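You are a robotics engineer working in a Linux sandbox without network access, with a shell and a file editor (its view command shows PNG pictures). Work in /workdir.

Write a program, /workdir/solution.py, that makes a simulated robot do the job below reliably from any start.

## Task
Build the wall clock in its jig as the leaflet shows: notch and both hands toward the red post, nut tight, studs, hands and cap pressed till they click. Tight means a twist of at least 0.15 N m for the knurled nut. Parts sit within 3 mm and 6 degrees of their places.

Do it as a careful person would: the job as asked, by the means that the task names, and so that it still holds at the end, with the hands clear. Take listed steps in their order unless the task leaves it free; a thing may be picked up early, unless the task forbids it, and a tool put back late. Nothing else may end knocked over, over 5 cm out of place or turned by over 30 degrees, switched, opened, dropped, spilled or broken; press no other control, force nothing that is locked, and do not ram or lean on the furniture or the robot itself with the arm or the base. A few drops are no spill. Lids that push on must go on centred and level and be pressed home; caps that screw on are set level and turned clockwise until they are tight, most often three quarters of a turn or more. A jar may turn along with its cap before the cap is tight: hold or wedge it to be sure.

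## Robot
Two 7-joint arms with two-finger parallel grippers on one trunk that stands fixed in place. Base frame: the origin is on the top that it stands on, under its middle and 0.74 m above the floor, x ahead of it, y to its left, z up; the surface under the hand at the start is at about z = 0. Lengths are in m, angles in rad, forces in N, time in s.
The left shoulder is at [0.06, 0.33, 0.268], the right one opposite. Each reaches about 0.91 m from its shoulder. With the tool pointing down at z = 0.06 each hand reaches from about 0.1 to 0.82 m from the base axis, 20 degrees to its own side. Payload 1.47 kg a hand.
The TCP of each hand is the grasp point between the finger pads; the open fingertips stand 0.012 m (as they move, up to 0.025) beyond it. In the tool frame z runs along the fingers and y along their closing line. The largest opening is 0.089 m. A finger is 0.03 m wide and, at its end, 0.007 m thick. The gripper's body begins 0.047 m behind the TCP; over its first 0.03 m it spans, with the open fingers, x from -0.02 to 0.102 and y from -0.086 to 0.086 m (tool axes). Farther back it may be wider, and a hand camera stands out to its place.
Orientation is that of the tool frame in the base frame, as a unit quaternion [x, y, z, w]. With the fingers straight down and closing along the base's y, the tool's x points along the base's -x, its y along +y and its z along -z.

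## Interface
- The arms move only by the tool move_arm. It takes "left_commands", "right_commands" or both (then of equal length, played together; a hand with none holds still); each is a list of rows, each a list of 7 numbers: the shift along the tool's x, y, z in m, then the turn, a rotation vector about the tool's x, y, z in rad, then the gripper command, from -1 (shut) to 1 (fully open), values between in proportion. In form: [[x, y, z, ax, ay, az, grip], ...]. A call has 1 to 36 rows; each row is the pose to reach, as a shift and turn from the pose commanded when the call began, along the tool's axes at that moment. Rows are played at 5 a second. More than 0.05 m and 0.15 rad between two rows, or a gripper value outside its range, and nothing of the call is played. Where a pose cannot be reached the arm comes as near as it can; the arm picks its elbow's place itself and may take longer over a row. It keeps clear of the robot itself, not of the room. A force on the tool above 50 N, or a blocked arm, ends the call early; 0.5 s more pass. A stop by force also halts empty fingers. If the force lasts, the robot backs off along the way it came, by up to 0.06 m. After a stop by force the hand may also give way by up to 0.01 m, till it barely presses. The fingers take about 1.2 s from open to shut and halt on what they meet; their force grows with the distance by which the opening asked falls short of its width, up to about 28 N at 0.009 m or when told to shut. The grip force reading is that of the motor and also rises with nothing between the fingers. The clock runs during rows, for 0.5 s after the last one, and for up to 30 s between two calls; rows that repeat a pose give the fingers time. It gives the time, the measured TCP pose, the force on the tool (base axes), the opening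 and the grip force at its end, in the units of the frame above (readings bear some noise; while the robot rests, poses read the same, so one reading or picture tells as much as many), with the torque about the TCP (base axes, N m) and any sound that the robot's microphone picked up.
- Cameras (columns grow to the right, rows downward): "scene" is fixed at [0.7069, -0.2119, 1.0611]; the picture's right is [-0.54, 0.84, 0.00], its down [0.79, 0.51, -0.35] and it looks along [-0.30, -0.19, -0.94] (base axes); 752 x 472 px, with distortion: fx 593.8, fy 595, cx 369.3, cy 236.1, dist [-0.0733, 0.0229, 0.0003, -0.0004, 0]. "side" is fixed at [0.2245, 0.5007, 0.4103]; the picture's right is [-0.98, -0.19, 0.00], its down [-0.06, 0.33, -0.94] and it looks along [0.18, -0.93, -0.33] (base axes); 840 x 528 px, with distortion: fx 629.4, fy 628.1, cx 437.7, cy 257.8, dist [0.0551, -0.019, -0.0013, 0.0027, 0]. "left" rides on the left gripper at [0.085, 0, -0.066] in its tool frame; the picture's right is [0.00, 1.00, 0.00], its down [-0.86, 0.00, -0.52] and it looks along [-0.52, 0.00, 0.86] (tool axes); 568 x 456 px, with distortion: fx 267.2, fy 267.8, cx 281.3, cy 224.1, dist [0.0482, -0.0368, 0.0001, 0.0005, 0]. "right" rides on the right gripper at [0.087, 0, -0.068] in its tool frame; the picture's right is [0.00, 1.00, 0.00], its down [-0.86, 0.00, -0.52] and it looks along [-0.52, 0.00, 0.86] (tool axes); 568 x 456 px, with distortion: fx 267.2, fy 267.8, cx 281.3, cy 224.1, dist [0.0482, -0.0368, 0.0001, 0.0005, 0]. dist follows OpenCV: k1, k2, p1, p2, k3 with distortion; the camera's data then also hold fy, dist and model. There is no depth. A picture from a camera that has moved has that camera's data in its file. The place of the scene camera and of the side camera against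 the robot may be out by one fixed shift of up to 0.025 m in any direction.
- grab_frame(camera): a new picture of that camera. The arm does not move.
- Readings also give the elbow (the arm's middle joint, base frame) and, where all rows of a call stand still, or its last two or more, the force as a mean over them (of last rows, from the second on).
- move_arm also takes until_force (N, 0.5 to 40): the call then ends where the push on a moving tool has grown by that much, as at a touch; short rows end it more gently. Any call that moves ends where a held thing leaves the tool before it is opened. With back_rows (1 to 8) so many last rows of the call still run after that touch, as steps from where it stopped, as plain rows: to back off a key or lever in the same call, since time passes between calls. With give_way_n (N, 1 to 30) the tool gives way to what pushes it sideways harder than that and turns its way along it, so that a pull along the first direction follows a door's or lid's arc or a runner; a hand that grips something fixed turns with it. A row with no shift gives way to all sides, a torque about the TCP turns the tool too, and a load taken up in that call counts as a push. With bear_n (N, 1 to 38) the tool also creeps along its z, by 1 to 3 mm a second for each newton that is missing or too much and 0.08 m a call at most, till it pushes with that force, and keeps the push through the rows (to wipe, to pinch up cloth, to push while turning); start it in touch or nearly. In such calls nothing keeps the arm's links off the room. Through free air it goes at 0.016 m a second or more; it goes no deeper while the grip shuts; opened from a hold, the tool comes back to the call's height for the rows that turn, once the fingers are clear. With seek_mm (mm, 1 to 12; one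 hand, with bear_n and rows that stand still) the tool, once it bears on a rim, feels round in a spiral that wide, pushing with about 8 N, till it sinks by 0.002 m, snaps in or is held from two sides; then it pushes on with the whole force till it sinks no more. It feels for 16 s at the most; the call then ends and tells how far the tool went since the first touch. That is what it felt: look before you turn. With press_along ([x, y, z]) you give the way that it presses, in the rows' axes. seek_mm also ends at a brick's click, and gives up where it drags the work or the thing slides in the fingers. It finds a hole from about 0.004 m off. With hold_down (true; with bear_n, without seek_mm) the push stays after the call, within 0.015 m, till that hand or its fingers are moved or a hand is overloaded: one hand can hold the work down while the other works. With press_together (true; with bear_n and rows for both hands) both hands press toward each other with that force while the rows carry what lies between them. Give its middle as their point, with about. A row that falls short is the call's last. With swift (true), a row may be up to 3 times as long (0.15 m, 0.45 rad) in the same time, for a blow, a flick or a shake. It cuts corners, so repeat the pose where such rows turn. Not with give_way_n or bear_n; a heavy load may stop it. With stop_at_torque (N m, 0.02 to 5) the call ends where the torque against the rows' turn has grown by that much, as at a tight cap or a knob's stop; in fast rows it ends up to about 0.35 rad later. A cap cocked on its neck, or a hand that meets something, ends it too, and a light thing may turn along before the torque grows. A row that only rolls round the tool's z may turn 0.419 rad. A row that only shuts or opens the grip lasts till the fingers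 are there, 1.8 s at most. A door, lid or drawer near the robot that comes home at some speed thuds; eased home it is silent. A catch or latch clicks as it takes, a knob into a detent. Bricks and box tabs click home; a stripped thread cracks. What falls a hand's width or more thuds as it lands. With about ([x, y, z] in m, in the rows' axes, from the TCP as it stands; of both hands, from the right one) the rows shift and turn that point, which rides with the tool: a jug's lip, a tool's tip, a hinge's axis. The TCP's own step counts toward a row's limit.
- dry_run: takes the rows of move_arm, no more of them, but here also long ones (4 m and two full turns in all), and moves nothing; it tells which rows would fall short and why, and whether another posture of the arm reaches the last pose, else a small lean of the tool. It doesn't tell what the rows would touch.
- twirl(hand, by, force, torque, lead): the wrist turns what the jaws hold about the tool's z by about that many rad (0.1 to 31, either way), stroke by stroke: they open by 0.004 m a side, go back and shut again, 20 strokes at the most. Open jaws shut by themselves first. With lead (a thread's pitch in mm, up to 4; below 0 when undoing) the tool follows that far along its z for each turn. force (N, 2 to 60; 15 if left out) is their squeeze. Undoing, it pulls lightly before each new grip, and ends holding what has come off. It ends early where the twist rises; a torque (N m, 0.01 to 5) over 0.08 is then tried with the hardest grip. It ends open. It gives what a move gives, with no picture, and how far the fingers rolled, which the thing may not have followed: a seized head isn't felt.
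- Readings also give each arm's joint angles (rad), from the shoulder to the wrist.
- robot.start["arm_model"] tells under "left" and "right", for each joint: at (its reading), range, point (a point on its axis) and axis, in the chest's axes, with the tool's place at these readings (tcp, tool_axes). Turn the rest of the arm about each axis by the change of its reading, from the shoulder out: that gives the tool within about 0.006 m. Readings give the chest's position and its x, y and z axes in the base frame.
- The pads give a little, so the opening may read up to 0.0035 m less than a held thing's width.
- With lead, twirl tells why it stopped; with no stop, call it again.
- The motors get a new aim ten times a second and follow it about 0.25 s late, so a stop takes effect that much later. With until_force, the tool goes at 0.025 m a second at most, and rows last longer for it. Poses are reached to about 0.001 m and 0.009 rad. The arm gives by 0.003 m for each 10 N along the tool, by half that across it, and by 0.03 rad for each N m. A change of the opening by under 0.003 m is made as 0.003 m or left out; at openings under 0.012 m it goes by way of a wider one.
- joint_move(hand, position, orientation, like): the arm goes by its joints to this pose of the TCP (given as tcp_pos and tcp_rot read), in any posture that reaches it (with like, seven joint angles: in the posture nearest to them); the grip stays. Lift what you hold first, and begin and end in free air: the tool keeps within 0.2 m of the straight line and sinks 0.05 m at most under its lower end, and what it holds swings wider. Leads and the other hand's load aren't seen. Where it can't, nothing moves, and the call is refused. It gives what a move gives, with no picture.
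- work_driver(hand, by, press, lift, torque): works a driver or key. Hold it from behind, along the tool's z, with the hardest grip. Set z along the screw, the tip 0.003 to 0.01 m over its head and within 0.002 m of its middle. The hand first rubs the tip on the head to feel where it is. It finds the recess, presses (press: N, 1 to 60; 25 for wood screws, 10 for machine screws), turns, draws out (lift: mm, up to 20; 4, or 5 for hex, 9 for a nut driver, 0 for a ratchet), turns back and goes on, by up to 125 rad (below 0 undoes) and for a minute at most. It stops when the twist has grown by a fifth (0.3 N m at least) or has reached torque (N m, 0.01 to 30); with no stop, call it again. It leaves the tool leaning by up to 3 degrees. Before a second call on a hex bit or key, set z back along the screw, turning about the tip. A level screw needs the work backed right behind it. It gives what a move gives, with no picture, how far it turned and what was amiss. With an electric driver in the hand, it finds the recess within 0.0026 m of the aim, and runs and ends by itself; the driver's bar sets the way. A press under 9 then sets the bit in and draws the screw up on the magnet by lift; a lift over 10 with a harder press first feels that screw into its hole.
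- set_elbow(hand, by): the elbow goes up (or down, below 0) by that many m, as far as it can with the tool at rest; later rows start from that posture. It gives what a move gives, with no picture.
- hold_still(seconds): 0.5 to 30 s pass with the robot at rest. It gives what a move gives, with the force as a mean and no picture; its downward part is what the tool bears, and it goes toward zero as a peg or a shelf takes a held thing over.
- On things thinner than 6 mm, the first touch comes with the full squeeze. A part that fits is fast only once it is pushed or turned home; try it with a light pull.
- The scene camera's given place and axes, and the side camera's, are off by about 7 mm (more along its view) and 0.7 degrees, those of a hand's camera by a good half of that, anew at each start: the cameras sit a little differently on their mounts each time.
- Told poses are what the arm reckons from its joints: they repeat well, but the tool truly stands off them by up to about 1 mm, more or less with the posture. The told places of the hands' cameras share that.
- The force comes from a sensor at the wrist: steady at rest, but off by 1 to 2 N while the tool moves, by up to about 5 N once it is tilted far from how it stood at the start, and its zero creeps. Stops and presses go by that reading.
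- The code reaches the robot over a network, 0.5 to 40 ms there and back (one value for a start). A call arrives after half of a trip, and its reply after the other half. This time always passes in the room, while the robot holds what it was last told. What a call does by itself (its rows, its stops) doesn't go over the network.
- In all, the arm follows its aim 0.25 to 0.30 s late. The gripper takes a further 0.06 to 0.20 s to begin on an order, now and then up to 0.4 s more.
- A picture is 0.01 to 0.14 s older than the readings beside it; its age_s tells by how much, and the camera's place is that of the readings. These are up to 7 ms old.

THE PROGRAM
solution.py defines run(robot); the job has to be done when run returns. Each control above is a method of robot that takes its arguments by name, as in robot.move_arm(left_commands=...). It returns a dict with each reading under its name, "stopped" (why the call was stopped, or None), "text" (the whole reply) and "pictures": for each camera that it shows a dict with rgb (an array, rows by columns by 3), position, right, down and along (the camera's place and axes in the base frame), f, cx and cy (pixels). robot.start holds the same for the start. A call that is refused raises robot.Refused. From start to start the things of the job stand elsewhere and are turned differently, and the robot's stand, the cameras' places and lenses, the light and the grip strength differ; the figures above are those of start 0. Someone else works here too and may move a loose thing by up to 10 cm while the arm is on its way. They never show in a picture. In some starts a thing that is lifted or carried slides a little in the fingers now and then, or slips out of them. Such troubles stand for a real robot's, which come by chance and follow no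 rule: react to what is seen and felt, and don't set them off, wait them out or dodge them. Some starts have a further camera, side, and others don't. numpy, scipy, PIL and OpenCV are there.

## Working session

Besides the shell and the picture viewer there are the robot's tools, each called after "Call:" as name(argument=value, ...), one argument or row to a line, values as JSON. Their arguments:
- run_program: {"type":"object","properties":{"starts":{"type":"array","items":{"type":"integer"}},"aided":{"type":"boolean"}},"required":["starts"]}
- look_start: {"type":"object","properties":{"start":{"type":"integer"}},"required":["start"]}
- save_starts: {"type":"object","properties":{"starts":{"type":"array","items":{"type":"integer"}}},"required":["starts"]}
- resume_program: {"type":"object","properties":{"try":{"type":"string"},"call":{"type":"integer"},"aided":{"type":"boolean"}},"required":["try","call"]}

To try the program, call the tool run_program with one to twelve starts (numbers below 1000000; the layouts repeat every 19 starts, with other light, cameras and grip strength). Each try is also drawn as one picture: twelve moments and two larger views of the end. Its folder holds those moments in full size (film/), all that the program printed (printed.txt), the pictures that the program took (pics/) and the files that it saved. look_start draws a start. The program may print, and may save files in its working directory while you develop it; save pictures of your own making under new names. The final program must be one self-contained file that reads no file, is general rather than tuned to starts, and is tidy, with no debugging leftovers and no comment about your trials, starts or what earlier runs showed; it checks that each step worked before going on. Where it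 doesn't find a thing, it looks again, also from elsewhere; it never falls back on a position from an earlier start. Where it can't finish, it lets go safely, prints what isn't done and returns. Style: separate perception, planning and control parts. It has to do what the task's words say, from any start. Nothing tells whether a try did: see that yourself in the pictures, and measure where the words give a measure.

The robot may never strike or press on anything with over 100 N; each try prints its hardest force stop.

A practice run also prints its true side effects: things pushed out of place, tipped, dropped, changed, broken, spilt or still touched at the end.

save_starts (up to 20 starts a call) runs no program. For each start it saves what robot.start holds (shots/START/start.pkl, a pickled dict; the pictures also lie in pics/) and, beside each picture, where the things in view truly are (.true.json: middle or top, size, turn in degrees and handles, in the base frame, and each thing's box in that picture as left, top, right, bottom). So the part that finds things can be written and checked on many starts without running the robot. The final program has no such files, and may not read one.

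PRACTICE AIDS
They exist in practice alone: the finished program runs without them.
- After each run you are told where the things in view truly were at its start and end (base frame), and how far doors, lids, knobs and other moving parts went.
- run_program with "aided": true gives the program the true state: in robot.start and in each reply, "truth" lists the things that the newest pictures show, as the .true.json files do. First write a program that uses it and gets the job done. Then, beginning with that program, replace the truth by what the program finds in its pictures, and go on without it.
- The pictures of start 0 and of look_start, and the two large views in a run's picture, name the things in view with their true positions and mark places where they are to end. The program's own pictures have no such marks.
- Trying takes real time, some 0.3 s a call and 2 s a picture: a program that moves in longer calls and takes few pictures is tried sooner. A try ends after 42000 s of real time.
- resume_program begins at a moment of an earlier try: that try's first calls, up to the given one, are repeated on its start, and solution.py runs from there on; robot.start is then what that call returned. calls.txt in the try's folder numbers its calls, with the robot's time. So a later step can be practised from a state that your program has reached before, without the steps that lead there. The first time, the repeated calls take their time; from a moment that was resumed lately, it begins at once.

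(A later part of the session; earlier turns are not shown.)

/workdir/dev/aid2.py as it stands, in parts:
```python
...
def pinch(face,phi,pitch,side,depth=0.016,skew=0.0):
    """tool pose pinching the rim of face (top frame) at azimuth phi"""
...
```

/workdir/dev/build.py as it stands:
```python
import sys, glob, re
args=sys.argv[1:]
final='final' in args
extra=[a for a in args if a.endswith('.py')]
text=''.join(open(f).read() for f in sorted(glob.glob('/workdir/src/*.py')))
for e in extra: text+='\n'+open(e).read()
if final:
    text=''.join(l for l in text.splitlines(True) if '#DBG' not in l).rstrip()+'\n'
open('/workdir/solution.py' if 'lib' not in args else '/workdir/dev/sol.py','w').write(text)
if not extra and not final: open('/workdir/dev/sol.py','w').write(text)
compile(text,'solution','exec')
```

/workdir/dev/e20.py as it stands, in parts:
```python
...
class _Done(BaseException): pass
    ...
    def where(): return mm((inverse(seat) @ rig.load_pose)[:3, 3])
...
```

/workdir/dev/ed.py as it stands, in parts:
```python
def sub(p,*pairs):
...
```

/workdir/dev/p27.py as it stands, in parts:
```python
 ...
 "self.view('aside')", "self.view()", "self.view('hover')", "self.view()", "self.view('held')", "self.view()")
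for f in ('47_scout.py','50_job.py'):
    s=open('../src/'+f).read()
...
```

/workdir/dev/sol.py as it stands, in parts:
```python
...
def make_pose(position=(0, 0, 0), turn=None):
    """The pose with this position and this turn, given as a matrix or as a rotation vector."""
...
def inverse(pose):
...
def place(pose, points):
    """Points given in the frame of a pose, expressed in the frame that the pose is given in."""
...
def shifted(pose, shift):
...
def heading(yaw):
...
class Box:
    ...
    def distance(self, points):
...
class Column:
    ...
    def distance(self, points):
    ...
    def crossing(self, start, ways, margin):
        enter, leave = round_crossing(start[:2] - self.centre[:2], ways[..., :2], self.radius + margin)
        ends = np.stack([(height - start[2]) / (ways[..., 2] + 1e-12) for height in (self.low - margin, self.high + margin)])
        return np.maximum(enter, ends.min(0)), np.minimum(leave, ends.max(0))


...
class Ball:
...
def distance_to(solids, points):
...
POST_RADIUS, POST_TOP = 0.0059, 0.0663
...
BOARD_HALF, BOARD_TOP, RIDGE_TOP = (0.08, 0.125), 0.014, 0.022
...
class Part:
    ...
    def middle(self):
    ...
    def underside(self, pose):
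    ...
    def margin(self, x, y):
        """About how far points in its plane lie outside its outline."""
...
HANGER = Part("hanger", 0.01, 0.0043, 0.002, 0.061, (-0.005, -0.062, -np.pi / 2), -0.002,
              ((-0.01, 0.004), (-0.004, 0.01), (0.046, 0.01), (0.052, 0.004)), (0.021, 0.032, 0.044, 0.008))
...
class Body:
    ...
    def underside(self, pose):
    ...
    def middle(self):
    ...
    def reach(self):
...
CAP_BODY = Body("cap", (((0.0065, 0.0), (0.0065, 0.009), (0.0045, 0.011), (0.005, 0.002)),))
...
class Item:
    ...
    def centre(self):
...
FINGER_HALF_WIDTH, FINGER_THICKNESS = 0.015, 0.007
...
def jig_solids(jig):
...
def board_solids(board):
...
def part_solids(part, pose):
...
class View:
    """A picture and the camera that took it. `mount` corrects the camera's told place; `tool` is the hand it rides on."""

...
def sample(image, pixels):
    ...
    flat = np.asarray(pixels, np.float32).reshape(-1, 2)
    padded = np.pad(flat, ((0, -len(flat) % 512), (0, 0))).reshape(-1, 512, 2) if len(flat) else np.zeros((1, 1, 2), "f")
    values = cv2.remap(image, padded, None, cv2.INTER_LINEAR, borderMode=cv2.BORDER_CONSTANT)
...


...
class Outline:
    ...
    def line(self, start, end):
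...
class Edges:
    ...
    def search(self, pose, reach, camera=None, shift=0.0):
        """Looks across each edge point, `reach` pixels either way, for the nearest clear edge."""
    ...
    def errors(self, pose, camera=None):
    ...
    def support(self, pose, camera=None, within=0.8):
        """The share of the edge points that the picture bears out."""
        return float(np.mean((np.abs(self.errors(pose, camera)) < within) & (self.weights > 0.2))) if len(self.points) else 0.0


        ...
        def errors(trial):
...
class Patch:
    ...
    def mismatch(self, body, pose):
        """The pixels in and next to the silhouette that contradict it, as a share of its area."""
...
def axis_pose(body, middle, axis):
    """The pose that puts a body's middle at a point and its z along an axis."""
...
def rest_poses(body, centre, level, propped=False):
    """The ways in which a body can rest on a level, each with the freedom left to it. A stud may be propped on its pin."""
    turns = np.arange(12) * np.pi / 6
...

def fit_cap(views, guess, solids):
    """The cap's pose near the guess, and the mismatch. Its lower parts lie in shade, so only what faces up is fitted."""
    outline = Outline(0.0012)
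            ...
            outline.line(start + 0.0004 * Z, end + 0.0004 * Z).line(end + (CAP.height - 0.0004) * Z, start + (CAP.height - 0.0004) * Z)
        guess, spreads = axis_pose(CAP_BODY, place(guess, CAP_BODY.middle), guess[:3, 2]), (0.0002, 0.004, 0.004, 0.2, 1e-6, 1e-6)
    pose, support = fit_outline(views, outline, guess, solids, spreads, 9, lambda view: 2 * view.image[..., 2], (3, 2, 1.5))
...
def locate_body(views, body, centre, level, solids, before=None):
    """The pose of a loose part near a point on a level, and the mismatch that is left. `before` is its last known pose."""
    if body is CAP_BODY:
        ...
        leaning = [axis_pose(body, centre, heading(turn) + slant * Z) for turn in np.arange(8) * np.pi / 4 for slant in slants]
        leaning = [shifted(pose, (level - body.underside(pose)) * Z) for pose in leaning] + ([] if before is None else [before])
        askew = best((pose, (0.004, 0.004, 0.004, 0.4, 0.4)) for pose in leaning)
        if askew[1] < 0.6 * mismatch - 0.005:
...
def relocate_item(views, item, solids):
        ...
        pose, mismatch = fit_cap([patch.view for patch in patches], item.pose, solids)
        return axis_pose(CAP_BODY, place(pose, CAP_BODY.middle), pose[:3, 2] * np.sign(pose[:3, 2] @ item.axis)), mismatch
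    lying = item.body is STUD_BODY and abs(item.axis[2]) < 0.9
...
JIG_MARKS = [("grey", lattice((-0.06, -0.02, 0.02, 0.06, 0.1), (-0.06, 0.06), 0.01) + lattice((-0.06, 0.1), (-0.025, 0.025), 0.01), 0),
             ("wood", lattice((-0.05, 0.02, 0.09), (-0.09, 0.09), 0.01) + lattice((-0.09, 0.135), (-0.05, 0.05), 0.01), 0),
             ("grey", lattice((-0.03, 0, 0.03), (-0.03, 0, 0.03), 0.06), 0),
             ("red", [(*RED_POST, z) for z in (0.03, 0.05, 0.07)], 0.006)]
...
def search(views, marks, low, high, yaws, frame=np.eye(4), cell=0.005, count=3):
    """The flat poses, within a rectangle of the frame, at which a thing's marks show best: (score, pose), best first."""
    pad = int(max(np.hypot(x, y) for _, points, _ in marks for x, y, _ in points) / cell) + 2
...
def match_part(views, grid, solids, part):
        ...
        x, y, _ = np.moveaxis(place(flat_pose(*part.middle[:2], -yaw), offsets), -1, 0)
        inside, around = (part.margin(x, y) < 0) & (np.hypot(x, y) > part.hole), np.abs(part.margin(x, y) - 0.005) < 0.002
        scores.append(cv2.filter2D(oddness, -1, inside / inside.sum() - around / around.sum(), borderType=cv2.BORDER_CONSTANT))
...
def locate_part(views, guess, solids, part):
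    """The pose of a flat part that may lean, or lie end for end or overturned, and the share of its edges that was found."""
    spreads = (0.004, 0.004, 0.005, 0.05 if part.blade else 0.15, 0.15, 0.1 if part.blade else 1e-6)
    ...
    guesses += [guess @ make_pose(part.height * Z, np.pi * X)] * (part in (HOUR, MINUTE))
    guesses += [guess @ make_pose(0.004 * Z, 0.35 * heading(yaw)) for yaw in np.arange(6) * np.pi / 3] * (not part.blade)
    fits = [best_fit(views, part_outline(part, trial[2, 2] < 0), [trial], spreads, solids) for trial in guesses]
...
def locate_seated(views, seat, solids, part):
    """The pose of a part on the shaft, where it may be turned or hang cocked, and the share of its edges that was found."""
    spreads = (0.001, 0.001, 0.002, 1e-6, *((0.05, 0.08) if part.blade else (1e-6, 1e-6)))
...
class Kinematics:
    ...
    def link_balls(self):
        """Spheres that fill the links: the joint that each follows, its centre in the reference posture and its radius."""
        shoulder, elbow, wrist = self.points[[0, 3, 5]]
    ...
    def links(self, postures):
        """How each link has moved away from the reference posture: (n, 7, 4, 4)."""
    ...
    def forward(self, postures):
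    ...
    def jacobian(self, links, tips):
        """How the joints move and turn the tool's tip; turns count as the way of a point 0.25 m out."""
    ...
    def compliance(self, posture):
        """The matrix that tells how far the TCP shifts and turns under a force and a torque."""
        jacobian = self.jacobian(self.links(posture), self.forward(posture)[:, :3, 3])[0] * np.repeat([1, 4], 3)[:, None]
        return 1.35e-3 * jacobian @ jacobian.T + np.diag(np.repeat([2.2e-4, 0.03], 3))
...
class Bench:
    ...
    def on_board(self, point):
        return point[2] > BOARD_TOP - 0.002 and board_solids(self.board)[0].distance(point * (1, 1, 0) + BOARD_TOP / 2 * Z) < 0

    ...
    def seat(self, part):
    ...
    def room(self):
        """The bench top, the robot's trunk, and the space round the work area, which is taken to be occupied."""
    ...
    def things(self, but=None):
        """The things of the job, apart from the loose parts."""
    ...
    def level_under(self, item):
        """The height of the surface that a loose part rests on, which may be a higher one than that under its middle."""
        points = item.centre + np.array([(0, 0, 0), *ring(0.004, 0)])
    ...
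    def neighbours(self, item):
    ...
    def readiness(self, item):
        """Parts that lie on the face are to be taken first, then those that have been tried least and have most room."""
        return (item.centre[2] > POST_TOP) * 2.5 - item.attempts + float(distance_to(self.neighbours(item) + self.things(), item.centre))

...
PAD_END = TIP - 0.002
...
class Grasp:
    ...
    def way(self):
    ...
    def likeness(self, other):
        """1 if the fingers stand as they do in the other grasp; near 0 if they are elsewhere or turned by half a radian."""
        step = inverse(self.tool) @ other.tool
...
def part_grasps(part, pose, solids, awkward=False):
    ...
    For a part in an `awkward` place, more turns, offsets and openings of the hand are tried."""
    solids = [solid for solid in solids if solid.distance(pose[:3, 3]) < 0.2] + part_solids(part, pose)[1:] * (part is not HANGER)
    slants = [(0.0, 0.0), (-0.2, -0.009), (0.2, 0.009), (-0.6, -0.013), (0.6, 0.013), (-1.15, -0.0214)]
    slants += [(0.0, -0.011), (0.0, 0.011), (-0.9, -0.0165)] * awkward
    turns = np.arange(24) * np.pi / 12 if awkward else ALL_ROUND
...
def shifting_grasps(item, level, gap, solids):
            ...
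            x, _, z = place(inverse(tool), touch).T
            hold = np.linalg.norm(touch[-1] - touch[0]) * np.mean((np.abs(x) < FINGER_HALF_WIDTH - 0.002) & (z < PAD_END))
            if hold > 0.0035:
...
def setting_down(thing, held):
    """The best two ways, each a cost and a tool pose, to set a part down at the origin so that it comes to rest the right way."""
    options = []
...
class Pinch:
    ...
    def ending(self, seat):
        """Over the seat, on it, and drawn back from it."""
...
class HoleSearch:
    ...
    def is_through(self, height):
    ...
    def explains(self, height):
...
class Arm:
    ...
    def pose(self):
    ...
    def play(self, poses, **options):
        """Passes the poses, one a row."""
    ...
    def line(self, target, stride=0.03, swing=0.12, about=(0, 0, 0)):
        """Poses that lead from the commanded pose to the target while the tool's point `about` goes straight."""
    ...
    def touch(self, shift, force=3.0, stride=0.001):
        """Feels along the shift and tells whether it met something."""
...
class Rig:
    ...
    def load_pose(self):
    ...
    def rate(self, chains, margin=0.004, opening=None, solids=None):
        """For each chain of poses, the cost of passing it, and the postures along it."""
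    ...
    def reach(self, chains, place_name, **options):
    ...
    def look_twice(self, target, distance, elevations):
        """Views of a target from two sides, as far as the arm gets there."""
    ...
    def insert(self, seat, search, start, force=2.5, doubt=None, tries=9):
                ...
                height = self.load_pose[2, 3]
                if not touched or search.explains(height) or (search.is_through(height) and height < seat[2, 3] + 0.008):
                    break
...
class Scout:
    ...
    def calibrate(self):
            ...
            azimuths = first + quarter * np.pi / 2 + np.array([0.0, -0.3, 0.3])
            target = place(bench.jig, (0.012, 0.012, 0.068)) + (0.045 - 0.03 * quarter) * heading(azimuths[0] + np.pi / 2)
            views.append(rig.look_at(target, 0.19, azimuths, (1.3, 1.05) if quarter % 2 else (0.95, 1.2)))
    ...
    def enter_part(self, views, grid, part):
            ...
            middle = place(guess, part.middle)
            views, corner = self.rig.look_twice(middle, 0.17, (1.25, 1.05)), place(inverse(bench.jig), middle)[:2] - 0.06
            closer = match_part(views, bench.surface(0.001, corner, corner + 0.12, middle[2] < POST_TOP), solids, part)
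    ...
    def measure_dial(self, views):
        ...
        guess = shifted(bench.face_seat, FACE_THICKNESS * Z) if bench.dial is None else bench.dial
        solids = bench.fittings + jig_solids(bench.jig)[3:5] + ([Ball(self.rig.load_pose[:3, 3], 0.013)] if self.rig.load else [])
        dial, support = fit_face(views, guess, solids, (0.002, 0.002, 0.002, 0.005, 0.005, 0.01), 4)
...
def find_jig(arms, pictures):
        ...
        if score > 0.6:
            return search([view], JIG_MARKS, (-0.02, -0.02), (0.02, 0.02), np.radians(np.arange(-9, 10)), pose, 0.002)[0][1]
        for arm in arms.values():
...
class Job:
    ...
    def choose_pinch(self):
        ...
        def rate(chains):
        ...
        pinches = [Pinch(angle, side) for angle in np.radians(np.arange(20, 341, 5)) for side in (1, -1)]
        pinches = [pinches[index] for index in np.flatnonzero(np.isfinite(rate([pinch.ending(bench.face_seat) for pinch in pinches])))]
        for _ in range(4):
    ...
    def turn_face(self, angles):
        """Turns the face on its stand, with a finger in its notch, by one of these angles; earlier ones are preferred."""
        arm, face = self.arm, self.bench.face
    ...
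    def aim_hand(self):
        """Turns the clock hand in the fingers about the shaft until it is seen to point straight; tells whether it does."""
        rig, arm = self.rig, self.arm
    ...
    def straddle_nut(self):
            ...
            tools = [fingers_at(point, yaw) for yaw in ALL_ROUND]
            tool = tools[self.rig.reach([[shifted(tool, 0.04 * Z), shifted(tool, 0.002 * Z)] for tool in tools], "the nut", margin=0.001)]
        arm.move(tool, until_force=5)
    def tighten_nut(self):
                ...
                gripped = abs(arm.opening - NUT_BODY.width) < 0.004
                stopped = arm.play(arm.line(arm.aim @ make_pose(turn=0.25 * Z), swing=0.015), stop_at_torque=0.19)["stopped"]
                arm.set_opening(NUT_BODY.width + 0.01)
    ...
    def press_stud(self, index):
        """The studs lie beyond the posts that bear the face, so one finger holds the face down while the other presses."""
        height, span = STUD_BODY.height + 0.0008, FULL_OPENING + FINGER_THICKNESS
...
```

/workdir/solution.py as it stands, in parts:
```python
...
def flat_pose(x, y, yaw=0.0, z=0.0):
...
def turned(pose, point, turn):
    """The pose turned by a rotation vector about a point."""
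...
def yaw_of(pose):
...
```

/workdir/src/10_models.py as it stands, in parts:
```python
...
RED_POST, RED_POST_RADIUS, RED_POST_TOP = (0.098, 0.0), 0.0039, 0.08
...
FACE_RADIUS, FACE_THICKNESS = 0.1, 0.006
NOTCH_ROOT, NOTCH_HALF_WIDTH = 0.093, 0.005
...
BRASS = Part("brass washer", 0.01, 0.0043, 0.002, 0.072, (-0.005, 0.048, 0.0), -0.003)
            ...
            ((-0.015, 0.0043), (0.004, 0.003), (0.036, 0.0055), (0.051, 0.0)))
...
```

```bash
cd /workdir/dev; cat > p28.py <<'EOF'
import glob
pairs=[
('A picture and the camera that took it. `mount` corrects the camera\'s told place; `tool` is the hand it rides on.','A picture and its camera. `mount` corrects the camera\'s told place; `tool` is the hand it rides on.'),
('The ways in which a body can rest on a level, each with the freedom left to it. A stud may be propped on its pin.','The ways for a body to rest on a level, each with the freedom left to it. A stud may be propped on its pin.'),
("The cap's pose near the guess, and the mismatch. Its lower parts lie in shade, so only what faces up is fitted.","The cap's pose near the guess, and the mismatch. Only what faces up is fitted; the rest lies in shade."),
("The pose of a loose part near a point on a level, and the mismatch that is left. `before` is its last known pose.","The pose of a loose part near a point on a level, and the mismatch. `before` is its last known pose."),
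("The flat poses, within a rectangle of the frame, at which a thing's marks show best: (score, pose), best first.","The flat poses in a rectangle of the frame at which a thing's marks show: (score, pose), best first."),
("The pose of a flat part that may lean, or lie end for end or overturned, and the share of its edges that was found.","The pose of a flat part that may lean, or lie end for end or overturned, and the share of its edges found."),
("The pose of a part on the shaft, where it may be turned or hang cocked, and the share of its edges that was found.","The pose of a part on the shaft, where it may be turned or hang cocked, and the share of its edges found."),
("Spheres that fill the links: the joint that each follows, its centre in the reference posture and its radius.","Spheres that fill the links: each one's joint, its centre in the reference posture and its radius."),
("The height of the surface that a loose part rests on, which may be a higher one than that under its middle.","The height of the surface that a loose part rests on; it may be higher than that under its middle."),
("Parts that lie on the face are to be taken first, then those that have been tried least and have most room.","Parts that lie on the face come first, then those that have been tried least and have most room."),
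("1 if the fingers stand as they do in the other grasp; near 0 if they are elsewhere or turned by half a radian.","1 if the fingers stand as in the other grasp; near 0 if they are elsewhere or turned by half a radian."),
("The best two ways, each a cost and a tool pose, to set a part down at the origin so that it comes to rest the right way.","The best two ways (cost, tool pose) to set a part down at the origin so that it comes to rest rightly."),
("Turns the face on its stand, with a finger in its notch, by one of these angles; earlier ones are preferred.","Turns the face on its stand, with a finger in its notch, by one of these angles, earlier ones first."),
("Turns the clock hand in the fingers about the shaft until it is seen to point straight; tells whether it does.","Turns the held clock hand about the shaft until it is seen to point straight; tells whether it does."),
("The studs lie beyond the posts that bear the face, so one finger holds the face down while the other presses.","The studs lie beyond the posts that bear the face, so one finger holds it down while the other presses."),
('''         ends = np.stack([(height''','''         ends = np.stack([(height'''),
("    padded = np.pad(flat, ((0, -len(flat) % 512), (0, 0))).reshape(-1, 512, 2) if len(flat) else np.zeros((1, 1, 2), \"f\")",
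 "    padding = ((0, -len(flat) % 512), (0, 0))\n    padded = np.pad(flat, padding).reshape(-1, 512, 2) if len(flat) else np.zeros((1, 1, 2), \"f\")"),
("        return float(np.mean((np.abs(self.errors(pose, camera)) < within) & (self.weights > 0.2))) if len(self.points) else 0.0",
 "        if not len(self.points):\n            return 0.0\n        return float(np.mean((np.abs(self.errors(pose, camera)) < within) & (self.weights > 0.2)))"),
("        guess, spreads = axis_pose(CAP_BODY, place(guess, CAP_BODY.middle), guess[:3, 2]), (0.0002, 0.004, 0.004, 0.2, 1e-6, 1e-6)",
 "        guess = axis_pose(CAP_BODY, place(guess, CAP_BODY.middle), guess[:3, 2])\n        spreads = (0.0002, 0.004, 0.004, 0.2, 1e-6, 1e-6)"),
("        leaning = [shifted(pose, (level - body.underside(pose)) * Z) for pose in leaning] + ([] if before is None else [before])",
 "        leaning = [shifted(pose, (level - body.underside(pose)) * Z) for pose in leaning]\n        leaning += [] if before is None else [before]"),
("        return axis_pose(CAP_BODY, place(pose, CAP_BODY.middle), pose[:3, 2] * np.sign(pose[:3, 2] @ item.axis)), mismatch",
 "        axis = pose[:3, 2] * np.sign(pose[:3, 2] @ item.axis)\n        return axis_pose(CAP_BODY, place(pose, CAP_BODY.middle), axis), mismatch"),
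("        inside, around = (part.margin(x, y) < 0) & (np.hypot(x, y) > part.hole), np.abs(part.margin(x, y) - 0.005) < 0.002",
 "        inside = (part.margin(x, y) < 0) & (np.hypot(x, y) > part.hole)\n        around = np.abs(part.margin(x, y) - 0.005) < 0.002"),
("    guesses += [guess @ make_pose(0.004 * Z, 0.35 * heading(yaw)) for yaw in np.arange(6) * np.pi / 3] * (not part.blade)",
 "    if not part.blade:\n        guesses += [guess @ make_pose(0.004 * Z, 0.35 * heading(yaw)) for yaw in np.arange(6) * np.pi / 3]"),
("        jacobian = self.jacobian(self.links(posture), self.forward(posture)[:, :3, 3])[0] * np.repeat([1, 4], 3)[:, None]",
 "        scale = np.repeat([1, 4], 3)[:, None]\n        jacobian = self.jacobian(self.links(posture), self.forward(posture)[:, :3, 3])[0] * scale"),
("        return point[2] > BOARD_TOP - 0.002 and board_solids(self.board)[0].distance(point * (1, 1, 0) + BOARD_TOP / 2 * Z) < 0",
 "        below = point * (1, 1, 0) + BOARD_TOP / 2 * Z\n        return point[2] > BOARD_TOP - 0.002 and board_solids(self.board)[0].distance(below) < 0"),
("        return (item.centre[2] > POST_TOP) * 2.5 - item.attempts + float(distance_to(self.neighbours(item) + self.things(), item.centre))",
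 "        room = float(distance_to(self.neighbours(item) + self.things(), item.centre))\n        return (item.centre[2] > POST_TOP) * 2.5 - item.attempts + room"),
("    solids = [solid for solid in solids if solid.distance(pose[:3, 3]) < 0.2] + part_solids(part, pose)[1:] * (part is not HANGER)",
 "    solids = [solid for solid in solids if solid.distance(pose[:3, 3]) < 0.2]\n    if part is not HANGER:\n        solids += part_solids(part, pose)[1:]"),
("            hold = np.linalg.norm(touch[-1] - touch[0]) * np.mean((np.abs(x) < FINGER_HALF_WIDTH - 0.002) & (z < PAD_END))",
 "            on_pads = (np.abs(x) < FINGER_HALF_WIDTH - 0.002) & (z < PAD_END)\n            hold = np.linalg.norm(touch[-1] - touch[0]) * np.mean(on_pads)"),
("                if not touched or search.explains(height) or (search.is_through(height) and height < seat[2, 3] + 0.008):",
 "                near_seat = search.is_through(height) and height < seat[2, 3] + 0.008\n                if not touched or search.explains(height) or near_seat:"),
("            target = place(bench.jig, (0.012, 0.012, 0.068)) + (0.045 - 0.03 * quarter) * heading(azimuths[0] + np.pi / 2)",
 "            aside = (0.045 - 0.03 * quarter) * heading(azimuths[0] + np.pi / 2)\n            target = place(bench.jig, (0.012, 0.012, 0.068)) + aside"),
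("            views, corner = self.rig.look_twice(middle, 0.17, (1.25, 1.05)), place(inverse(bench.jig), middle)[:2] - 0.06",
 "            views = self.rig.look_twice(middle, 0.17, (1.25, 1.05))\n            corner = place(inverse(bench.jig), middle)[:2] - 0.06"),
("        solids = bench.fittings + jig_solids(bench.jig)[3:5] + ([Ball(self.rig.load_pose[:3, 3], 0.013)] if self.rig.load else [])",
 "        load = [Ball(self.rig.load_pose[:3, 3], 0.013)] if self.rig.load else []\n        solids = bench.fittings + jig_solids(bench.jig)[3:5] + load"),
("            return search([view], JIG_MARKS, (-0.02, -0.02), (0.02, 0.02), np.radians(np.arange(-9, 10)), pose, 0.002)[0][1]",
 "            turns = np.radians(np.arange(-9, 10))\n            return search([view], JIG_MARKS, (-0.02, -0.02), (0.02, 0.02), turns, pose, 0.002)[0][1]"),
("        pinches = [pinches[index] for index in np.flatnonzero(np.isfinite(rate([pinch.ending(bench.face_seat) for pinch in pinches])))]",
 "        reachable = np.isfinite(rate([pinch.ending(bench.face_seat) for pinch in pinches]))\n        pinches = [pinches[index] for index in np.flatnonzero(reachable)]"),
("            tool = tools[self.rig.reach([[shifted(tool, 0.04 * Z), shifted(tool, 0.002 * Z)] for tool in tools], \"the nut\", margin=0.001)]",
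 "            chains = [[shifted(tool, 0.04 * Z), shifted(tool, 0.002 * Z)] for tool in tools]\n            tool = tools[self.rig.reach(chains, \"the nut\", margin=0.001)]"),
("                stopped = arm.play(arm.line(arm.aim @ make_pose(turn=0.25 * Z), swing=0.015), stop_at_torque=0.19)[\"stopped\"]",
 "                twist = arm.line(arm.aim @ make_pose(turn=0.25 * Z), swing=0.015)\n                stopped = arm.play(twist, stop_at_torque=0.19)[\"stopped\"]"),
]
files={f:open(f).read() for f in glob.glob('../src/*.py')}
for a,b in pairs:
    if a==b: continue
    hit=[f for f in files if a in files[f]]
    assert len(hit)==1 and files[hit[0]].count(a)==1,(a,hit)
    files[hit[0]]=files[hit[0]].replace(a,b)
for f,s in files.items(): open(f,'w').write(s)
EOF
python3 p28.py
cat > wrap.py <<'EOF'
import tokenize, io, ast
LIMIT=120
def wrap(text):
    orig=ast.dump(ast.parse(text)); failed=set()
    while True:
        lines=text.split('\n')
        todo=[i for i,l in enumerate(lines) if len(l)>LIMIT and l not in failed]
        if not todo: break
        n=todo[0]; line=lines[n]
        stack=[]; cands=[]; prev=None
        for t in tokenize.generate_tokens(io.StringIO(text).readline):
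            if t.start[0]>n+1: break
            if t.start[0]==n+1 and stack and prev is not None and prev.end[0]==n+1 and t.type not in (tokenize.COMMENT,tokenize.NL):
                col=t.start[1]; ind=stack[-1]+1
                kind=None
                if t.string=='for': kind=0
                elif prev.string==',' and not infor[-1]: kind=1
                elif t.string in('if','else','and','or'): kind=1.5
                elif t.string in('+','-','&') and line[col-1]==' ' and line[col+1]==' ': kind=2
                elif t.string in('@','*') and line[col-1]==' ' and line[col+1]==' ': kind=3
                if kind is not None and len(line[:col].rstrip())<=LIMIT and ind+len(line)-col<=LIMIT and col>ind:
                    cands.append((len(stack),kind,-col,col,ind))
            if t.type==tokenize.OP and t.string in '([{':
                if not stack: infor=[]
                stack.append(t.start[1]); infor.append(False)
            elif t.type==tokenize.OP and t.string in ')]}': stack.pop(); infor.pop()
            elif stack and t.string in('for','lambda'): infor[-1]=True
            elif stack and t.string in('in',':'): infor[-1]=False
            prev=t
        if not cands:
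            failed.add(line); print('CANNOT', n+1, line); continue
        *_,col,ind=min(cands)
        lines[n:n+1]=[line[:col].rstrip(),' '*ind+line[col:]]
        text='\n'.join(lines)
    assert ast.dump(ast.parse(text))==orig
    return text
EOF
python3 - <<'EOF'
s=open('build.py').read()
s=s.replace(".rstrip()+'\\n'\n",".rstrip()+'\\n'\n    open('/tmp/unwrapped.py','w').write(text)\n    from wrap import wrap; text=wrap(text)\n")
open('build.py','w').write(s)
EOF
cd ..; python3 dev/build.py final lib; cp dev/sol.py /tmp/final.py; diff /tmp/unwrapped.py /tmp/final.py | grep '^>' | cut -c3-
```

```text
        ends = np.stack([(height - start[2]) / (ways[..., 2] + 1e-12)
                         for height in (self.low - margin, self.high + margin)])
        return np.array([(radius * np.cos(angle), radius * np.sin(angle), z) for radius, z in piece
                         for angle in angles])
            rows = [(x, 0, 0.003, 0.004)
                    for x in np.arange(thing.blade[0][0], thing.blade[-1][0], 0.008)] if thing.blade else []
    return float(np.interp(opening, [0, 0.008, 0.025, 0.04, 0.06, 0.089],
                           [0.0244, 0.025, 0.0252, 0.0241, 0.021, 0.0124]))
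            *[Box.spanning(board, (x - 0.018, y - half, 0), (x + 0.018, y + half, RIDGE_TOP))
              for (x, y), half in RIDGES]]
        self.fixed.append((np.c_[centre[0] + radius * cos, centre[1] + radius * sin, 0 * cos + z],
                           np.c_[-sin, cos, 0 * cos]))
            return np.concatenate([edges.errors(*model(trial * spreads, index))
                                   for index, edges in enumerate(edge_sets)])
            values -= np.linalg.solve(slope.T @ (slope * trust[:, None]) + np.eye(len(values)),
                                      slope.T @ (trust * error) + values)
    return pose, float(np.average([edges.support(pose) for edges in edge_sets],
                                  weights=[len(e.points) for e in edge_sets]))
    return fit_outline(views, outline, guess, [*solids, *steps], (0.0015, 0.0015, 0.0007, 1e-6, 1e-6, 1e-6), 4,
                       reaches=(2.5, 1.5, 1.5))
        edge_sets = [Edges(view, jig_outline(), jig, jig_solids(jig), margin=0.008 if reach else 0.003)
                     for view in views]
            outline.line(start + 0.0004 * Z, end + 0.0004 * Z).line(end + (CAP.height - 0.0004) * Z,
                                                                    start + (CAP.height - 0.0004) * Z)
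    pose, support = fit_outline(views, outline, guess, solids, spreads, 9, lambda view: 2 * view.image[..., 2],
                                (3, 2, 1.5))
            fits = [fit_cap(views, axis_pose(CAP_BODY, middle, heading(turn)), solids)
                    for turn in np.arange(10) * np.pi / 10]
            pose, mismatch = min([(pose, mismatch)] + [(pose, mismatch + 0.012) for pose, mismatch in fits],
                                 key=lambda fit: fit[1])
            pose, _ = fit_body(patches, body, pose, (0.004, 0.004, 0.003 if len(patches) > 1 else 1e-4, 0.01, 0.01),
                               (4, 3, 2))
        rough = sorted(((*fit_body(patches, body, *guess, (3.0, 2.0)), guess[1]) for guess in guesses),
                       key=lambda fit: fit[1])
        leaning = [axis_pose(body, centre, heading(turn) + slant * Z) for turn in np.arange(8) * np.pi / 4
                   for slant in slants]
JIG_MARKS = [("grey", lattice((-0.06, -0.02, 0.02, 0.06, 0.1), (-0.06, 0.06), 0.01)
              + lattice((-0.06, 0.1), (-0.025, 0.025), 0.01), 0),
             ("wood", lattice((-0.05, 0.02, 0.09), (-0.09, 0.09), 0.01) + lattice((-0.09, 0.135), (-0.05, 0.05), 0.01),
              0),
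        return sum(np.sum((sample(view.cues["pale"], view.project(inside))
                           - sample(view.cues["pale"], view.project(outside)))
    turns = np.radians(np.arange(0, 360, 3)) if before is None else yaw_of(inverse(jig)
                                                                           @ before) + np.radians(np.arange(-45, 46, 2))
    guesses = [shifted(pose, (STAND_TOP + FACE_THICKNESS) * Z)
               for _, pose in search(views, FACE_MARKS, low, high, [0.0], jig)]
    own = {HANGER: (0.45 - np.abs(redness)) / 0.15, RUBBER: -green / 0.5 - 0.5,
           BRASS: (yellowness(colours) - 0.3) / 0.15,
        scores.append(cv2.filter2D(oddness, -1, inside / inside.sum() - around / around.sum(),
                                   borderType=cv2.BORDER_CONSTANT))
    return [flat_pose(*grid[index][:2], yaws[turns[index]], grid[index][2]) @ flat_pose(-part.middle[0], 0)
            for index in peaks(best, 0.2)]
    pose, support = fit_outline([view], part_outline(RUBBER), pose, (), (0.002, 0.001, 0.002, 0.03, 0.1, 1e-6), 4,
                                margin=0.0)
        if mismatch < limit and item.body in wanted and distance_to(solids + [other.ball for other in known + found],
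                                                                    item.centre) > 0:
        self.no_hand_zone = [Column(shoulder, 0.072, 0, 0.17), Column(shoulder, 0.089, 0.05, 0.17),
                             Ball(shoulder, 0.137)]
        own = np.c_[distance_to(self.own_base, centres[:, wrist:hand]),
                    distance_to(self.no_hand_zone, centres[:, hand:])]
                        (-0.003, -LEAFLET_HALF_WIDTH - 0.005 - spare, 0),
                        (0.2, LEAFLET_HALF_WIDTH + 0.005 + spare, length + 0.01))
            self.waiting = {part: shift @ pose if self.on_board(pose[:3, 3]) else pose
                            for part, pose in self.waiting.items()}
                Box.spanning(self.jig, (-0.1, 0.42, 0), (1, 2, 0.06)),
                Box.spanning(self.jig, (-0.12, 0.58, 0), (1, 2, 0.3))]
        return np.where(np.linalg.norm((points - self.dial[:3, 3])[..., :2], axis=-1) < FACE_RADIUS, self.dial[2, 3],
                        level)
        spots = spots[(distance_to(solids + self.reserved, spots + 0.008 * Z) > 0.042)
                      & (distance_to(solids, spots + 0.17 * Z) > 0.11)
                cost = (2.2 * abs(lean) ** 0.5 + 1500 * max(0.0018 - hold, 0) + 0.5 * grounded + 0.2 * rank
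                        + 30 * abs(offset) * (lean == 0)
                        + 1.0 * (gap < 0.01) + 2.0 * abs(np.sin(turn)) * bool(part.blade)
                        + 3 * abs(upward[-1] - upward[0]) / part.height)
        tools = [fingers_at(foot, np.arctan2(item.axis[1], item.axis[0]), 0,
                            STUD_OFFSET)] if abs(item.axis[2]) < 0.15 else []
                grasps += [Grasp(tools[index], width, gap, costs[index])
                           for index in np.flatnonzero(clearances > 0.0002)]
        tipped = face @ turned(np.eye(4), -out * STAND_RADIUS - FACE_THICKNESS * Z,
                               share * self.TILT * np.cross(out, Z))
    return face @ flat_pose(0, 0, turn) @ flat_pose(0.007 * max(-lean, 0), 0) @ turned(upright, (0.0945, 0, height),
                                                                                       lean * Y)
        return np.array([0.5 + 0.47 * np.tanh((play + 0.0002 - np.hypot(x, y + arm * yaw)) / 0.0003)
                         for _, arm, play in self.barriers])
        return {f"{self.side}_commands": [[*map(float, step[:3, 3]), *map(float, turn_of(step)), self.grip]
                                          for step in steps]}
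    SIGHTING_OFFSETS = [(-0.05, 0, 0), (-0.03, 0.04, 0), (-0.03, -0.04, 0), (0, 0.045, 0), (0, -0.045, 0),
                        (0, 0, -0.01)]
        rated = self.arm.planner.postures(chains, self.balls(opening), solids, self.arm.posture, margin,
                                          0.1 if self.load else 0.03)
            options = [option for option in options
                       if not hidden(screens, place(option[0], CAMERA_PLACE), target[None], 0.004)[0]]
            chains = [[grasp.back(0.025 + 0.03 * share) @ make_pose(share * np.array(offset))
                       for share in (1, 0.8, 0.6, 0.4, 0.2)]
        targets = [np.linspace(start + 0.13, end - 0.13, int((end - start) / 0.18) + 1)
                   for start, end in zip(low, high)]
        poses = [viewpoint(place(bench.jig, target), 0.3 - 0.04 * min(sweep, 1), azimuth + 0.4 * sweep,
                           (1.4, 1.05, 0.8)[sweep % 3])
        board, support = find_board(views, bench.jig, low, high, jig_solids(bench.jig), bench.waiting or BOARD_PARTS,
                                    bench.board)
            self.arm, idle = sorted(arms.values(),
                                    key=lambda arm: np.linalg.norm(arm.kinematics.shoulder - bench.jig[:3, 3]))
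            self.turn_face([np.clip(turns[index], -1, 1)
                            for index in np.argsort(np.abs(turns) - counts) if counts[index]])
        chains = [[notch_hook(face, share * angle, height, *way)
                   for share, height in ((0, 0.02), (0.5, 0.007), (1, 0.007))]
        grasps = [grasp for gap in (0.008, 0.004, 0.002)
                  for grasp in shifting_grasps(item, bench.level_under(item), gap, solids)]
        options = [(flat_pose(*spot[:2], yaw) @ tool, rank + 0.1 * order) for order, spot in enumerate(spots)
                   for yaw in ALL_ROUND[::2]
        later = np.array([min(rig.rate(self.shaft_chains(part, inverse(grasp.tool) @ guess)[::3], 0.0, grasp.width)[0])
                          for grasp in grasps])
        search = HoleSearch(shaft_barriers(part.hole, part.seat), (0.0005, 0.0005, 0.0),
                            0.0012 if part is CAP else 0.0025)
        rig.insert(bench.shaft @ flat_pose(0, 0, turn, part.seat), search, SHAFT_TIP + 0.003,
                   doubt=0.0013 * (part is not HANGER))
        ways = [[seat @ flat_pose(0, 0, turn) @ hub @ fingers_at(np.zeros(3), yaw) for turn in (error, 0.0)]
                for yaw in (0, np.pi)]
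        arm.move(shifted(straight, (arm.aim - askew)[2, 3] * Z), swing=0.05, about=place(inverse(askew), seat[:3, 3]),
                 stop_at_torque=0.15)
        barriers = shaft_barriers(FACE.hole,
                                  FACE.seat) + [(RED_POST_TOP + 0.001, RED_POST[0], NOTCH_HALF_WIDTH - RED_POST_RADIUS)]
        self.entry, turn = ways[rig.reach(chains, "a hole for a stud", margin=0.001,
                                          solids=bench.obstacles(spare=0.025))]
        grasps = [Grasp(fingers_at(pose[:3, 3] + 0.002 * Z, yaw), STUD_BODY.width, 0.012, spare=None)
                  for yaw in ALL_ROUND + yaw_of(pose)]
        chains = [[grasp.back(0.04), shifted(grasp.back(0.045), way), shifted(grasp.back(0.001), way)]
                  for grasp in grasps]
```

```bash
cd /workdir; grep -n -B2 -A3 "outline.line(start + 0.0004\|^JIG_MARKS\|own = {HANGER\|if mismatch < limit and item.body\|cost = (2.2\|tools = \[fingers_at(foot\|return face @ flat_pose(0, 0, turn) @\|return np.where(np.linalg.norm((points - self.dial\|rows = \[(x, 0, 0.003" src/*.py | cut -c1-200
```

```text
src/10_models.py-146-            rows = [(0, 0, thing.height / 2, thing.height / 2)]
src/10_models.py-147-        else:
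src/10_models.py:148:            rows = [(x, 0, 0.003, 0.004) for x in np.arange(thing.blade[0][0], thing.blade[-1][0], 0.008)] if thing.blade else []
src/10_models.py-149-        rows = np.reshape(rows, (-1, 4))
src/10_models.py-150-        return np.c_[place(self.held, rows[:, :3]), rows[:, 3]]
src/10_models.py-151-
--
src/22_silhouettes.py-114-        arch = [(CAP.radius - 0.0002) * heading(angle) for angle in np.pi + np.linspace(-1.0, 1.0, 6)]
src/22_silhouettes.py-115-        for start, end in zip(arch, arch[1:]):
src/22_silhouettes.py:116:            outline.line(start + 0.0004 * Z, end + 0.0004 * Z).line(end + (CAP.height - 0.0004) * Z, start + (CAP.height - 0.0004) * Z)
src/22_silhouettes.py-117-        guess = axis_pose(CAP_BODY, place(guess, CAP_BODY.middle), guess[:3, 2])
src/22_silhouettes.py-118-        spreads = (0.0002, 0.004, 0.004, 0.2, 1e-6, 1e-6)
src/22_silhouettes.py-119-    pose, support = fit_outline(views, outline, guess, solids, spreads, 9, lambda view: 2 * view.image[..., 2], (3, 2, 1.5))
--
src/24_search.py-37-
src/24_search.py-38-# What shows where on a thing: cue, points in the thing's frame, and how far off the cue may be.
src/24_search.py:39:JIG_MARKS = [("grey", lattice((-0.06, -0.02, 0.02, 0.06, 0.1), (-0.06, 0.06), 0.01) + lattice((-0.06, 0.1), (-0.025, 0.025), 0.01), 0),
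src/24_search.py-40-             ("wood", lattice((-0.05, 0.02, 0.09), (-0.09, 0.09), 0.01) + lattice((-0.09, 0.135), (-0.05, 0.05), 0.01), 0),
src/24_search.py-41-             ("grey", lattice((-0.03, 0, 0.03), (-0.03, 0, 0.03), 0.06), 0),
src/24_search.py-42-             ("red", [(*RED_POST, z) for z in (0.03, 0.05, 0.07)], 0.006)]
--
src/24_search.py-165-    odd = np.max([np.hypot(red - green, blue - green) / 0.25 - 0.3, green / 0.3 - 0.6, -green / 0.5 - 1.6], 0)
src/24_search.py-166-    redness = np.log((colours[..., 0] + 10) / (colours[..., 1] + 10))
src/24_search.py:167:    own = {HANGER: (0.45 - np.abs(redness)) / 0.15, RUBBER: -green / 0.5 - 0.5, BRASS: (yellowness(colours) - 0.3) / 0.15,
src/24_search.py-168-           HOUR: -redness / 0.4 - 0.3, MINUTE: redness / 0.35 - 1.7}[part]
src/24_search.py-169-    return np.clip(np.minimum(odd, own), 0, 1)
src/24_search.py-170-
--
src/24_search.py-247-
src/24_search.py-248-    def enter(item, mismatch, limit):
src/24_search.py:249:        if mismatch < limit and item.body in wanted and distance_to(solids + [other.ball for other in known + found], item.centre) > 0:
src/24_search.py-250-            log('found', item.body.name, mm(item.centre), item.axis, mismatch)  #DBG
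src/24_search.py-251-            found.append(item)
src/24_search.py-252-            wanted.remove(item.body)
--
src/32_bench.py-135-        if self.dial is None or under_face:
src/32_bench.py-136-            return level
src/32_bench.py:137:        return np.where(np.linalg.norm((points - self.dial[:3, 3])[..., :2], axis=-1) < FACE_RADIUS, self.dial[2, 3], level)
src/32_bench.py-138-
src/32_bench.py-139-    def gap_under(self, part, pose):
src/32_bench.py-140-        """How far a flat part at this pose is from anything that could bear it."""
--
src/34_grasps.py-96-            hold = part.height * np.mean((np.abs(across) < FINGER_HALF_WIDTH) & (ahead < PAD_END))
src/34_grasps.py-97-            if hold > 0.0006:
src/34_grasps.py:98:                cost = (2.2 * abs(lean) ** 0.5 + 1500 * max(0.0018 - hold, 0) + 0.5 * grounded + 0.2 * rank + 30 * abs(offset) * (lean == 0)
src/34_grasps.py-99-                        + 1.0 * (gap < 0.01) + 2.0 * abs(np.sin(turn)) * bool(part.blade) + 3 * abs(upward[-1] - upward[0]) / part.height)
src/34_grasps.py-100-                grasps.append(Grasp(tool, width, gap, cost, 0.0 if grounded else None, True))
src/34_grasps.py-101-    return distinct(grasps, 70, 0.4) if awkward else distinct(grasps, 14, 0.1)
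--
src/34_grasps.py-106-    foot = item.centre * (1, 1, 0) + (level + 0.001) * Z
src/34_grasps.py-107-    if item.body is STUD_BODY:
src/34_grasps.py:108:        tools = [fingers_at(foot, np.arctan2(item.axis[1], item.axis[0]), 0, STUD_OFFSET)] if abs(item.axis[2]) < 0.15 else []
src/34_grasps.py-109-    else:
src/34_grasps.py:110:        tools = [fingers_at(foot + 0.001 * Z, yaw) for yaw in ALL_ROUND] if item.axis[2] > 0.98 else []
src/34_grasps.py-111-    return [Grasp(tool, item.body.width) for tool in tools]
src/34_grasps.py-112-
src/34_grasps.py-113-
--
src/34_grasps.py-215-    """The tool pose that has one finger of the jaws, open by 0.05, in the notch of a face turned on its stand."""
src/34_grasps.py-216-    upright = hand_down((0.1095, side * 0.0285, fingertip(0.05) + height), flip)
src/34_grasps.py:217:    return face @ flat_pose(0, 0, turn) @ flat_pose(0.007 * max(-lean, 0), 0) @ turned(upright, (0.0945, 0, height), lean * Y)
src/34_grasps.py-218-
src/34_grasps.py-219-
src/34_grasps.py-220-class HoleSearch:
```

```bash
cd /workdir/dev; cat > p29.py <<'EOF'
from ed import sub
sub('10_models.py',
"""        else:
            rows = [(x, 0, 0.003, 0.004) for x in np.arange(thing.blade[0][0], thing.blade[-1][0], 0.008)] if thing.blade else []
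""","""        elif thing.blade:
            rows = [(x, 0, 0.003, 0.004) for x in np.arange(thing.blade[0][0], thing.blade[-1][0], 0.008)]
        else:
            rows = []
""")
sub('22_silhouettes.py',
"            outline.line(start + 0.0004 * Z, end + 0.0004 * Z).line(end", "            outline.line(start + 0.0004 * Z, end + 0.0004 * Z)\n            outline.line(end")
sub('24_search.py',
"""(-0.09, 0.09), 0.01) + lattice((-0.09, 0.135)""", """(-0.09, 0.09), 0.01)\n              + lattice((-0.09, 0.135)""",
"""RUBBER: -green / 0.5 - 0.5, BRASS: (yellowness(colours) - 0.3) / 0.15,
           HOUR:""","""RUBBER: -green / 0.5 - 0.5,
           BRASS: (yellowness(colours) - 0.3) / 0.15, HOUR:""",
"        if mismatch < limit and item.body in wanted and distance_to(solids + [other.ball for other in known + found], item.centre) > 0:",
"        others = solids + [other.ball for other in known + found]\n        if mismatch < limit and item.body in wanted and distance_to(others, item.centre) > 0:",
"    turns = np.radians(np.arange(0, 360, 3)) if before is None else yaw_of(inverse(jig) @ before) + np.radians(np.arange(-45, 46, 2))",
"    turns = np.radians(np.arange(0, 360, 3))\n    if before is not None:\n        turns = yaw_of(inverse(jig) @ before) + np.radians(np.arange(-45, 46, 2))")
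sub('32_bench.py',
"        return np.where(np.linalg.norm((points - self.dial[:3, 3])[..., :2], axis=-1) < FACE_RADIUS, self.dial[2, 3], level)",
"        on_face = np.linalg.norm((points - self.dial[:3, 3])[..., :2], axis=-1) < FACE_RADIUS\n        return np.where(on_face, self.dial[2, 3], level)")
sub('34_grasps.py',
""" + 0.2 * rank + 30 * abs(offset) * (lean == 0)
                        + 1.0 * (gap < 0.01) + 2.0""",""" + 0.2 * rank
                        + 30 * abs(offset) * (lean == 0) + 1.0 * (gap < 0.01)
                        + 2.0""",
"        tools = [fingers_at(foot, np.arctan2(item.axis[1], item.axis[0]), 0, STUD_OFFSET)] if abs(item.axis[2]) < 0.15 else []",
"        along = np.arctan2(item.axis[1], item.axis[0])\n        tools = [fingers_at(foot, along, 0, STUD_OFFSET)] if abs(item.axis[2]) < 0.15 else []",
"    return face @ flat_pose(0, 0, turn) @ flat_pose(0.007 * max(-lean, 0), 0) @ turned(upright, (0.0945, 0, height), lean * Y)",
"    leaning = turned(upright, (0.0945, 0, height), lean * Y)\n    return face @ flat_pose(0, 0, turn) @ flat_pose(0.007 * max(-lean, 0), 0) @ leaning")
sub('50_job.py',
"        barriers = shaft_barriers(FACE.hole, FACE.seat) + [(RED_POST_TOP + 0.001, RED_POST[0], NOTCH_HALF_WIDTH - RED_POST_RADIUS)]",
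"        post = (RED_POST_TOP + 0.001, RED_POST[0], NOTCH_HALF_WIDTH - RED_POST_RADIUS)\n        barriers = shaft_barriers(FACE.hole, FACE.seat) + [post]")
EOF
python3 p29.py; cat > lint.py <<'EOF'
import ast, builtins, symtable, sys, re, collections
text=open(sys.argv[1]).read(); tree=ast.parse(text)
top=symtable.symtable(text,'s','exec')
defined={s.get_name() for s in top.get_symbols() if s.is_assigned() or s.is_imported() or s.is_namespace()}
def walk(t):
    for s in t.get_symbols():
        if s.is_global() and s.is_referenced() and s.get_name() not in defined and not hasattr(builtins,s.get_name()): print('UNDEFINED',s.get_name(),t.get_name())
    for c in t.get_children(): walk(c)
walk(top)
loads=collections.Counter(n.id for n in ast.walk(tree) if isinstance(n,ast.Name) and isinstance(n.ctx,ast.Load))
attrs=collections.Counter(n.attr for n in ast.walk(tree) if isinstance(n,ast.Attribute) and isinstance(n.ctx,ast.Load))
for n in sorted(defined):
    if not loads[n] and n!='run': print('UNUSED global',n)
for c in ast.walk(tree):
    if isinstance(c,ast.ClassDef):
        for f in c.body:
            if isinstance(f,ast.FunctionDef) and not f.name.startswith('__') and not attrs[f.name]: print('UNUSED method',c.name,f.name)
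    if isinstance(c,ast.Attribute) and isinstance(c.ctx,ast.Store) and not attrs[c.attr]: print('UNUSED attr',c.attr,c.lineno)
    if isinstance(c,ast.FunctionDef):
        l={n.id for n in ast.walk(c) if isinstance(n,ast.Name) and isinstance(n.ctx,ast.Load)}
        for n in ast.walk(c):
            if isinstance(n,ast.Name) and isinstance(n.ctx,ast.Store) and n.id not in l and n.id!='_': print('UNUSED local',c.name,n.id,n.lineno)
            if isinstance(n,ast.ExceptHandler) and n.name and n.name not in l: print('UNUSED exc',c.name,n.name)
        for a in c.args.args:
            if a.arg not in l and a.arg not in('self','cls'): print('UNUSED arg',c.name,a.arg)
for i,l in enumerate(text.split('\n'),1):
    if re.search(r'\b(trials?|starts?|earlier run|runs? showed|debug|TODO|open\(|pickle|truth|aided)\b',l,re.I) and ('#' in l or '"' in l): print('WORD',i,l.strip())
    if l!=l.rstrip(): print('WS',i)
if '\n\n\n\n' in text: print('blank lines')
EOF
cd ..; python3 dev/build.py final; python3 dev/lint.py solution.py; awk 'length>120' solution.py | wc -l; wc solution.py; sed -n 1,32p solution.py; grep -n "print(\|open(" solution.py
```

```text
UNUSED global THREAD_TOP
UNUSED global least_squares
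UNUSED global wrap
UNUSED local find_jig attempt 2591
UNUSED exc follow refusal
UNUSED local lay_aside rig 2758
WORD 103 """Where the lines start + t * way enter and leave the solid, grown by the margin."""
WORD 1209 model = start["arm_model"][side]
WORD 1210 chest = make_pose(start["chest position"], np.array(start["chest axes"], float).T)
WORD 1352 """Postures between which straight joint moves lead from start to goal, or None. `roam` allows for detours."""
WORD 2117 """Goes to the start of the best chain of poses that the arm can pass, and tells which it is, or None.
WORD 2277 """Lowers the load from the height `start` to its seat, trying offsets until it has passed all barriers.
WORD 2659 self.bench = bench = Bench(find_jig(arms, self.robot.start["pictures"]))
0
  3172  19406 164614 solution.py
"""Builds the wall clock in its jig with the arm that stands nearer to it.

The file has five parts: geometry and the kit's dimensions, perception, planning, control and the job itself.
Lengths are in metres, angles in radians, forces in newtons. A pose is a 4 x 4 matrix in the base frame.
"""
import copy
import itertools
from contextlib import suppress
from dataclasses import dataclass, replace
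from functools import cached_property, partial

import cv2
import numpy as np
from scipy import ndimage
from scipy.optimize import least_squares
from scipy.spatial.transform import Rotation

# ======================================================================================================================
# Geometry
# ======================================================================================================================

X, Y, Z = np.eye(3)


class Trouble(Exception):
    """A step could not be done."""


def unit(vector):
    vector = np.asarray(vector, float)
    return vector / np.linalg.norm(vector, axis=-1, keepdims=True)

3172:        print("Not done:", shortfall)
```

```bash
cd /workdir; grep -n "THREAD_TOP\|least_squares\|\bwrap(" src/*.py | cut -c1-170; grep -n -A3 "^def wrap" src/*.py; grep -n -B8 -A8 "as refusal" src/40_control.py; grep -n -A6 "def lay_aside" src/50_job.py
```

```text
src/00_head.py:15:from scipy.optimize import least_squares
src/00_head.py:48:def wrap(angle):
src/10_models.py:12:THREAD_TOP, SHAFT_TIP = SHAFT_STEPS[0][1], SHAFT_STEPS[-1][1]
src/60_debug.py:13:    log('    TRUTH', name, 'minus expected: tool', mm(d @ rig.arm.pose[:3, :3]).round(1), 'jig', mm(d @ rig.bench.jig[:3, :3]).round(1), 'yaw', round(n
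src/00_head.py:48:def wrap(angle):
src/00_head.py-49-    return (angle + np.pi) % (2 * np.pi) - np.pi
src/00_head.py-50-
src/00_head.py-51-
158-            count = int(max(length / 0.4, np.abs(last - first)[:6].max() / 1.3, min(sag / 0.02, 2))) + 1
159-            stops += list(np.linspace(first, last, count + 1)[1:])
160-        for _ in range(len(stops) + 30):
161-            pose = self.kinematics.forward(stops[0])[0] if len(stops) > 1 else target
162-            try:
163-                self.call("joint_move", pose, hand=self.side, position=[*map(float, pose[:3, 3])],
164-                          orientation=[*map(float, Rotation.from_matrix(pose[:3, :3]).as_quat())],
165-                          like=[*map(float, stops[0])])
166:            except self.robot.Refused as refusal:
167-                log('refused', refusal, self.posture, stops[0])  #DBG
168-                if np.abs(stops[0] - self.posture).max() < 0.15:
169-                    return False
170-                stops.insert(0, (stops[0] + self.posture) / 2)
171-                continue
172-            stray = np.abs(self.posture - stops.pop(0)).max()
173-            if stray > 0.25: log('POSTURE differs', stray, self.posture)  #DBG
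174-            if self.reply["stopped"] or (stops and stray > 0.6):
178:    def lay_aside(self, item):
179-        """Puts a loose part down at an open spot, in the way in which it has to be taken to be mounted."""
180-        rig, bench = self.rig, self.bench
181-        solids = bench.obstacles(item) + self.arm.planner.no_hand_zone
182-        grasps = [grasp for gap in (0.008, 0.004, 0.002) for grasp in shifting_grasps(item, bench.level_under(item), gap, solids)]
183-        if not self.take_item(item, grasps, 0.0, 0.6 * righting_costs(grasps, item.body, item.pose)):
184-            raise Trouble(f"the fingers cannot get at a {item.body.name}")
```

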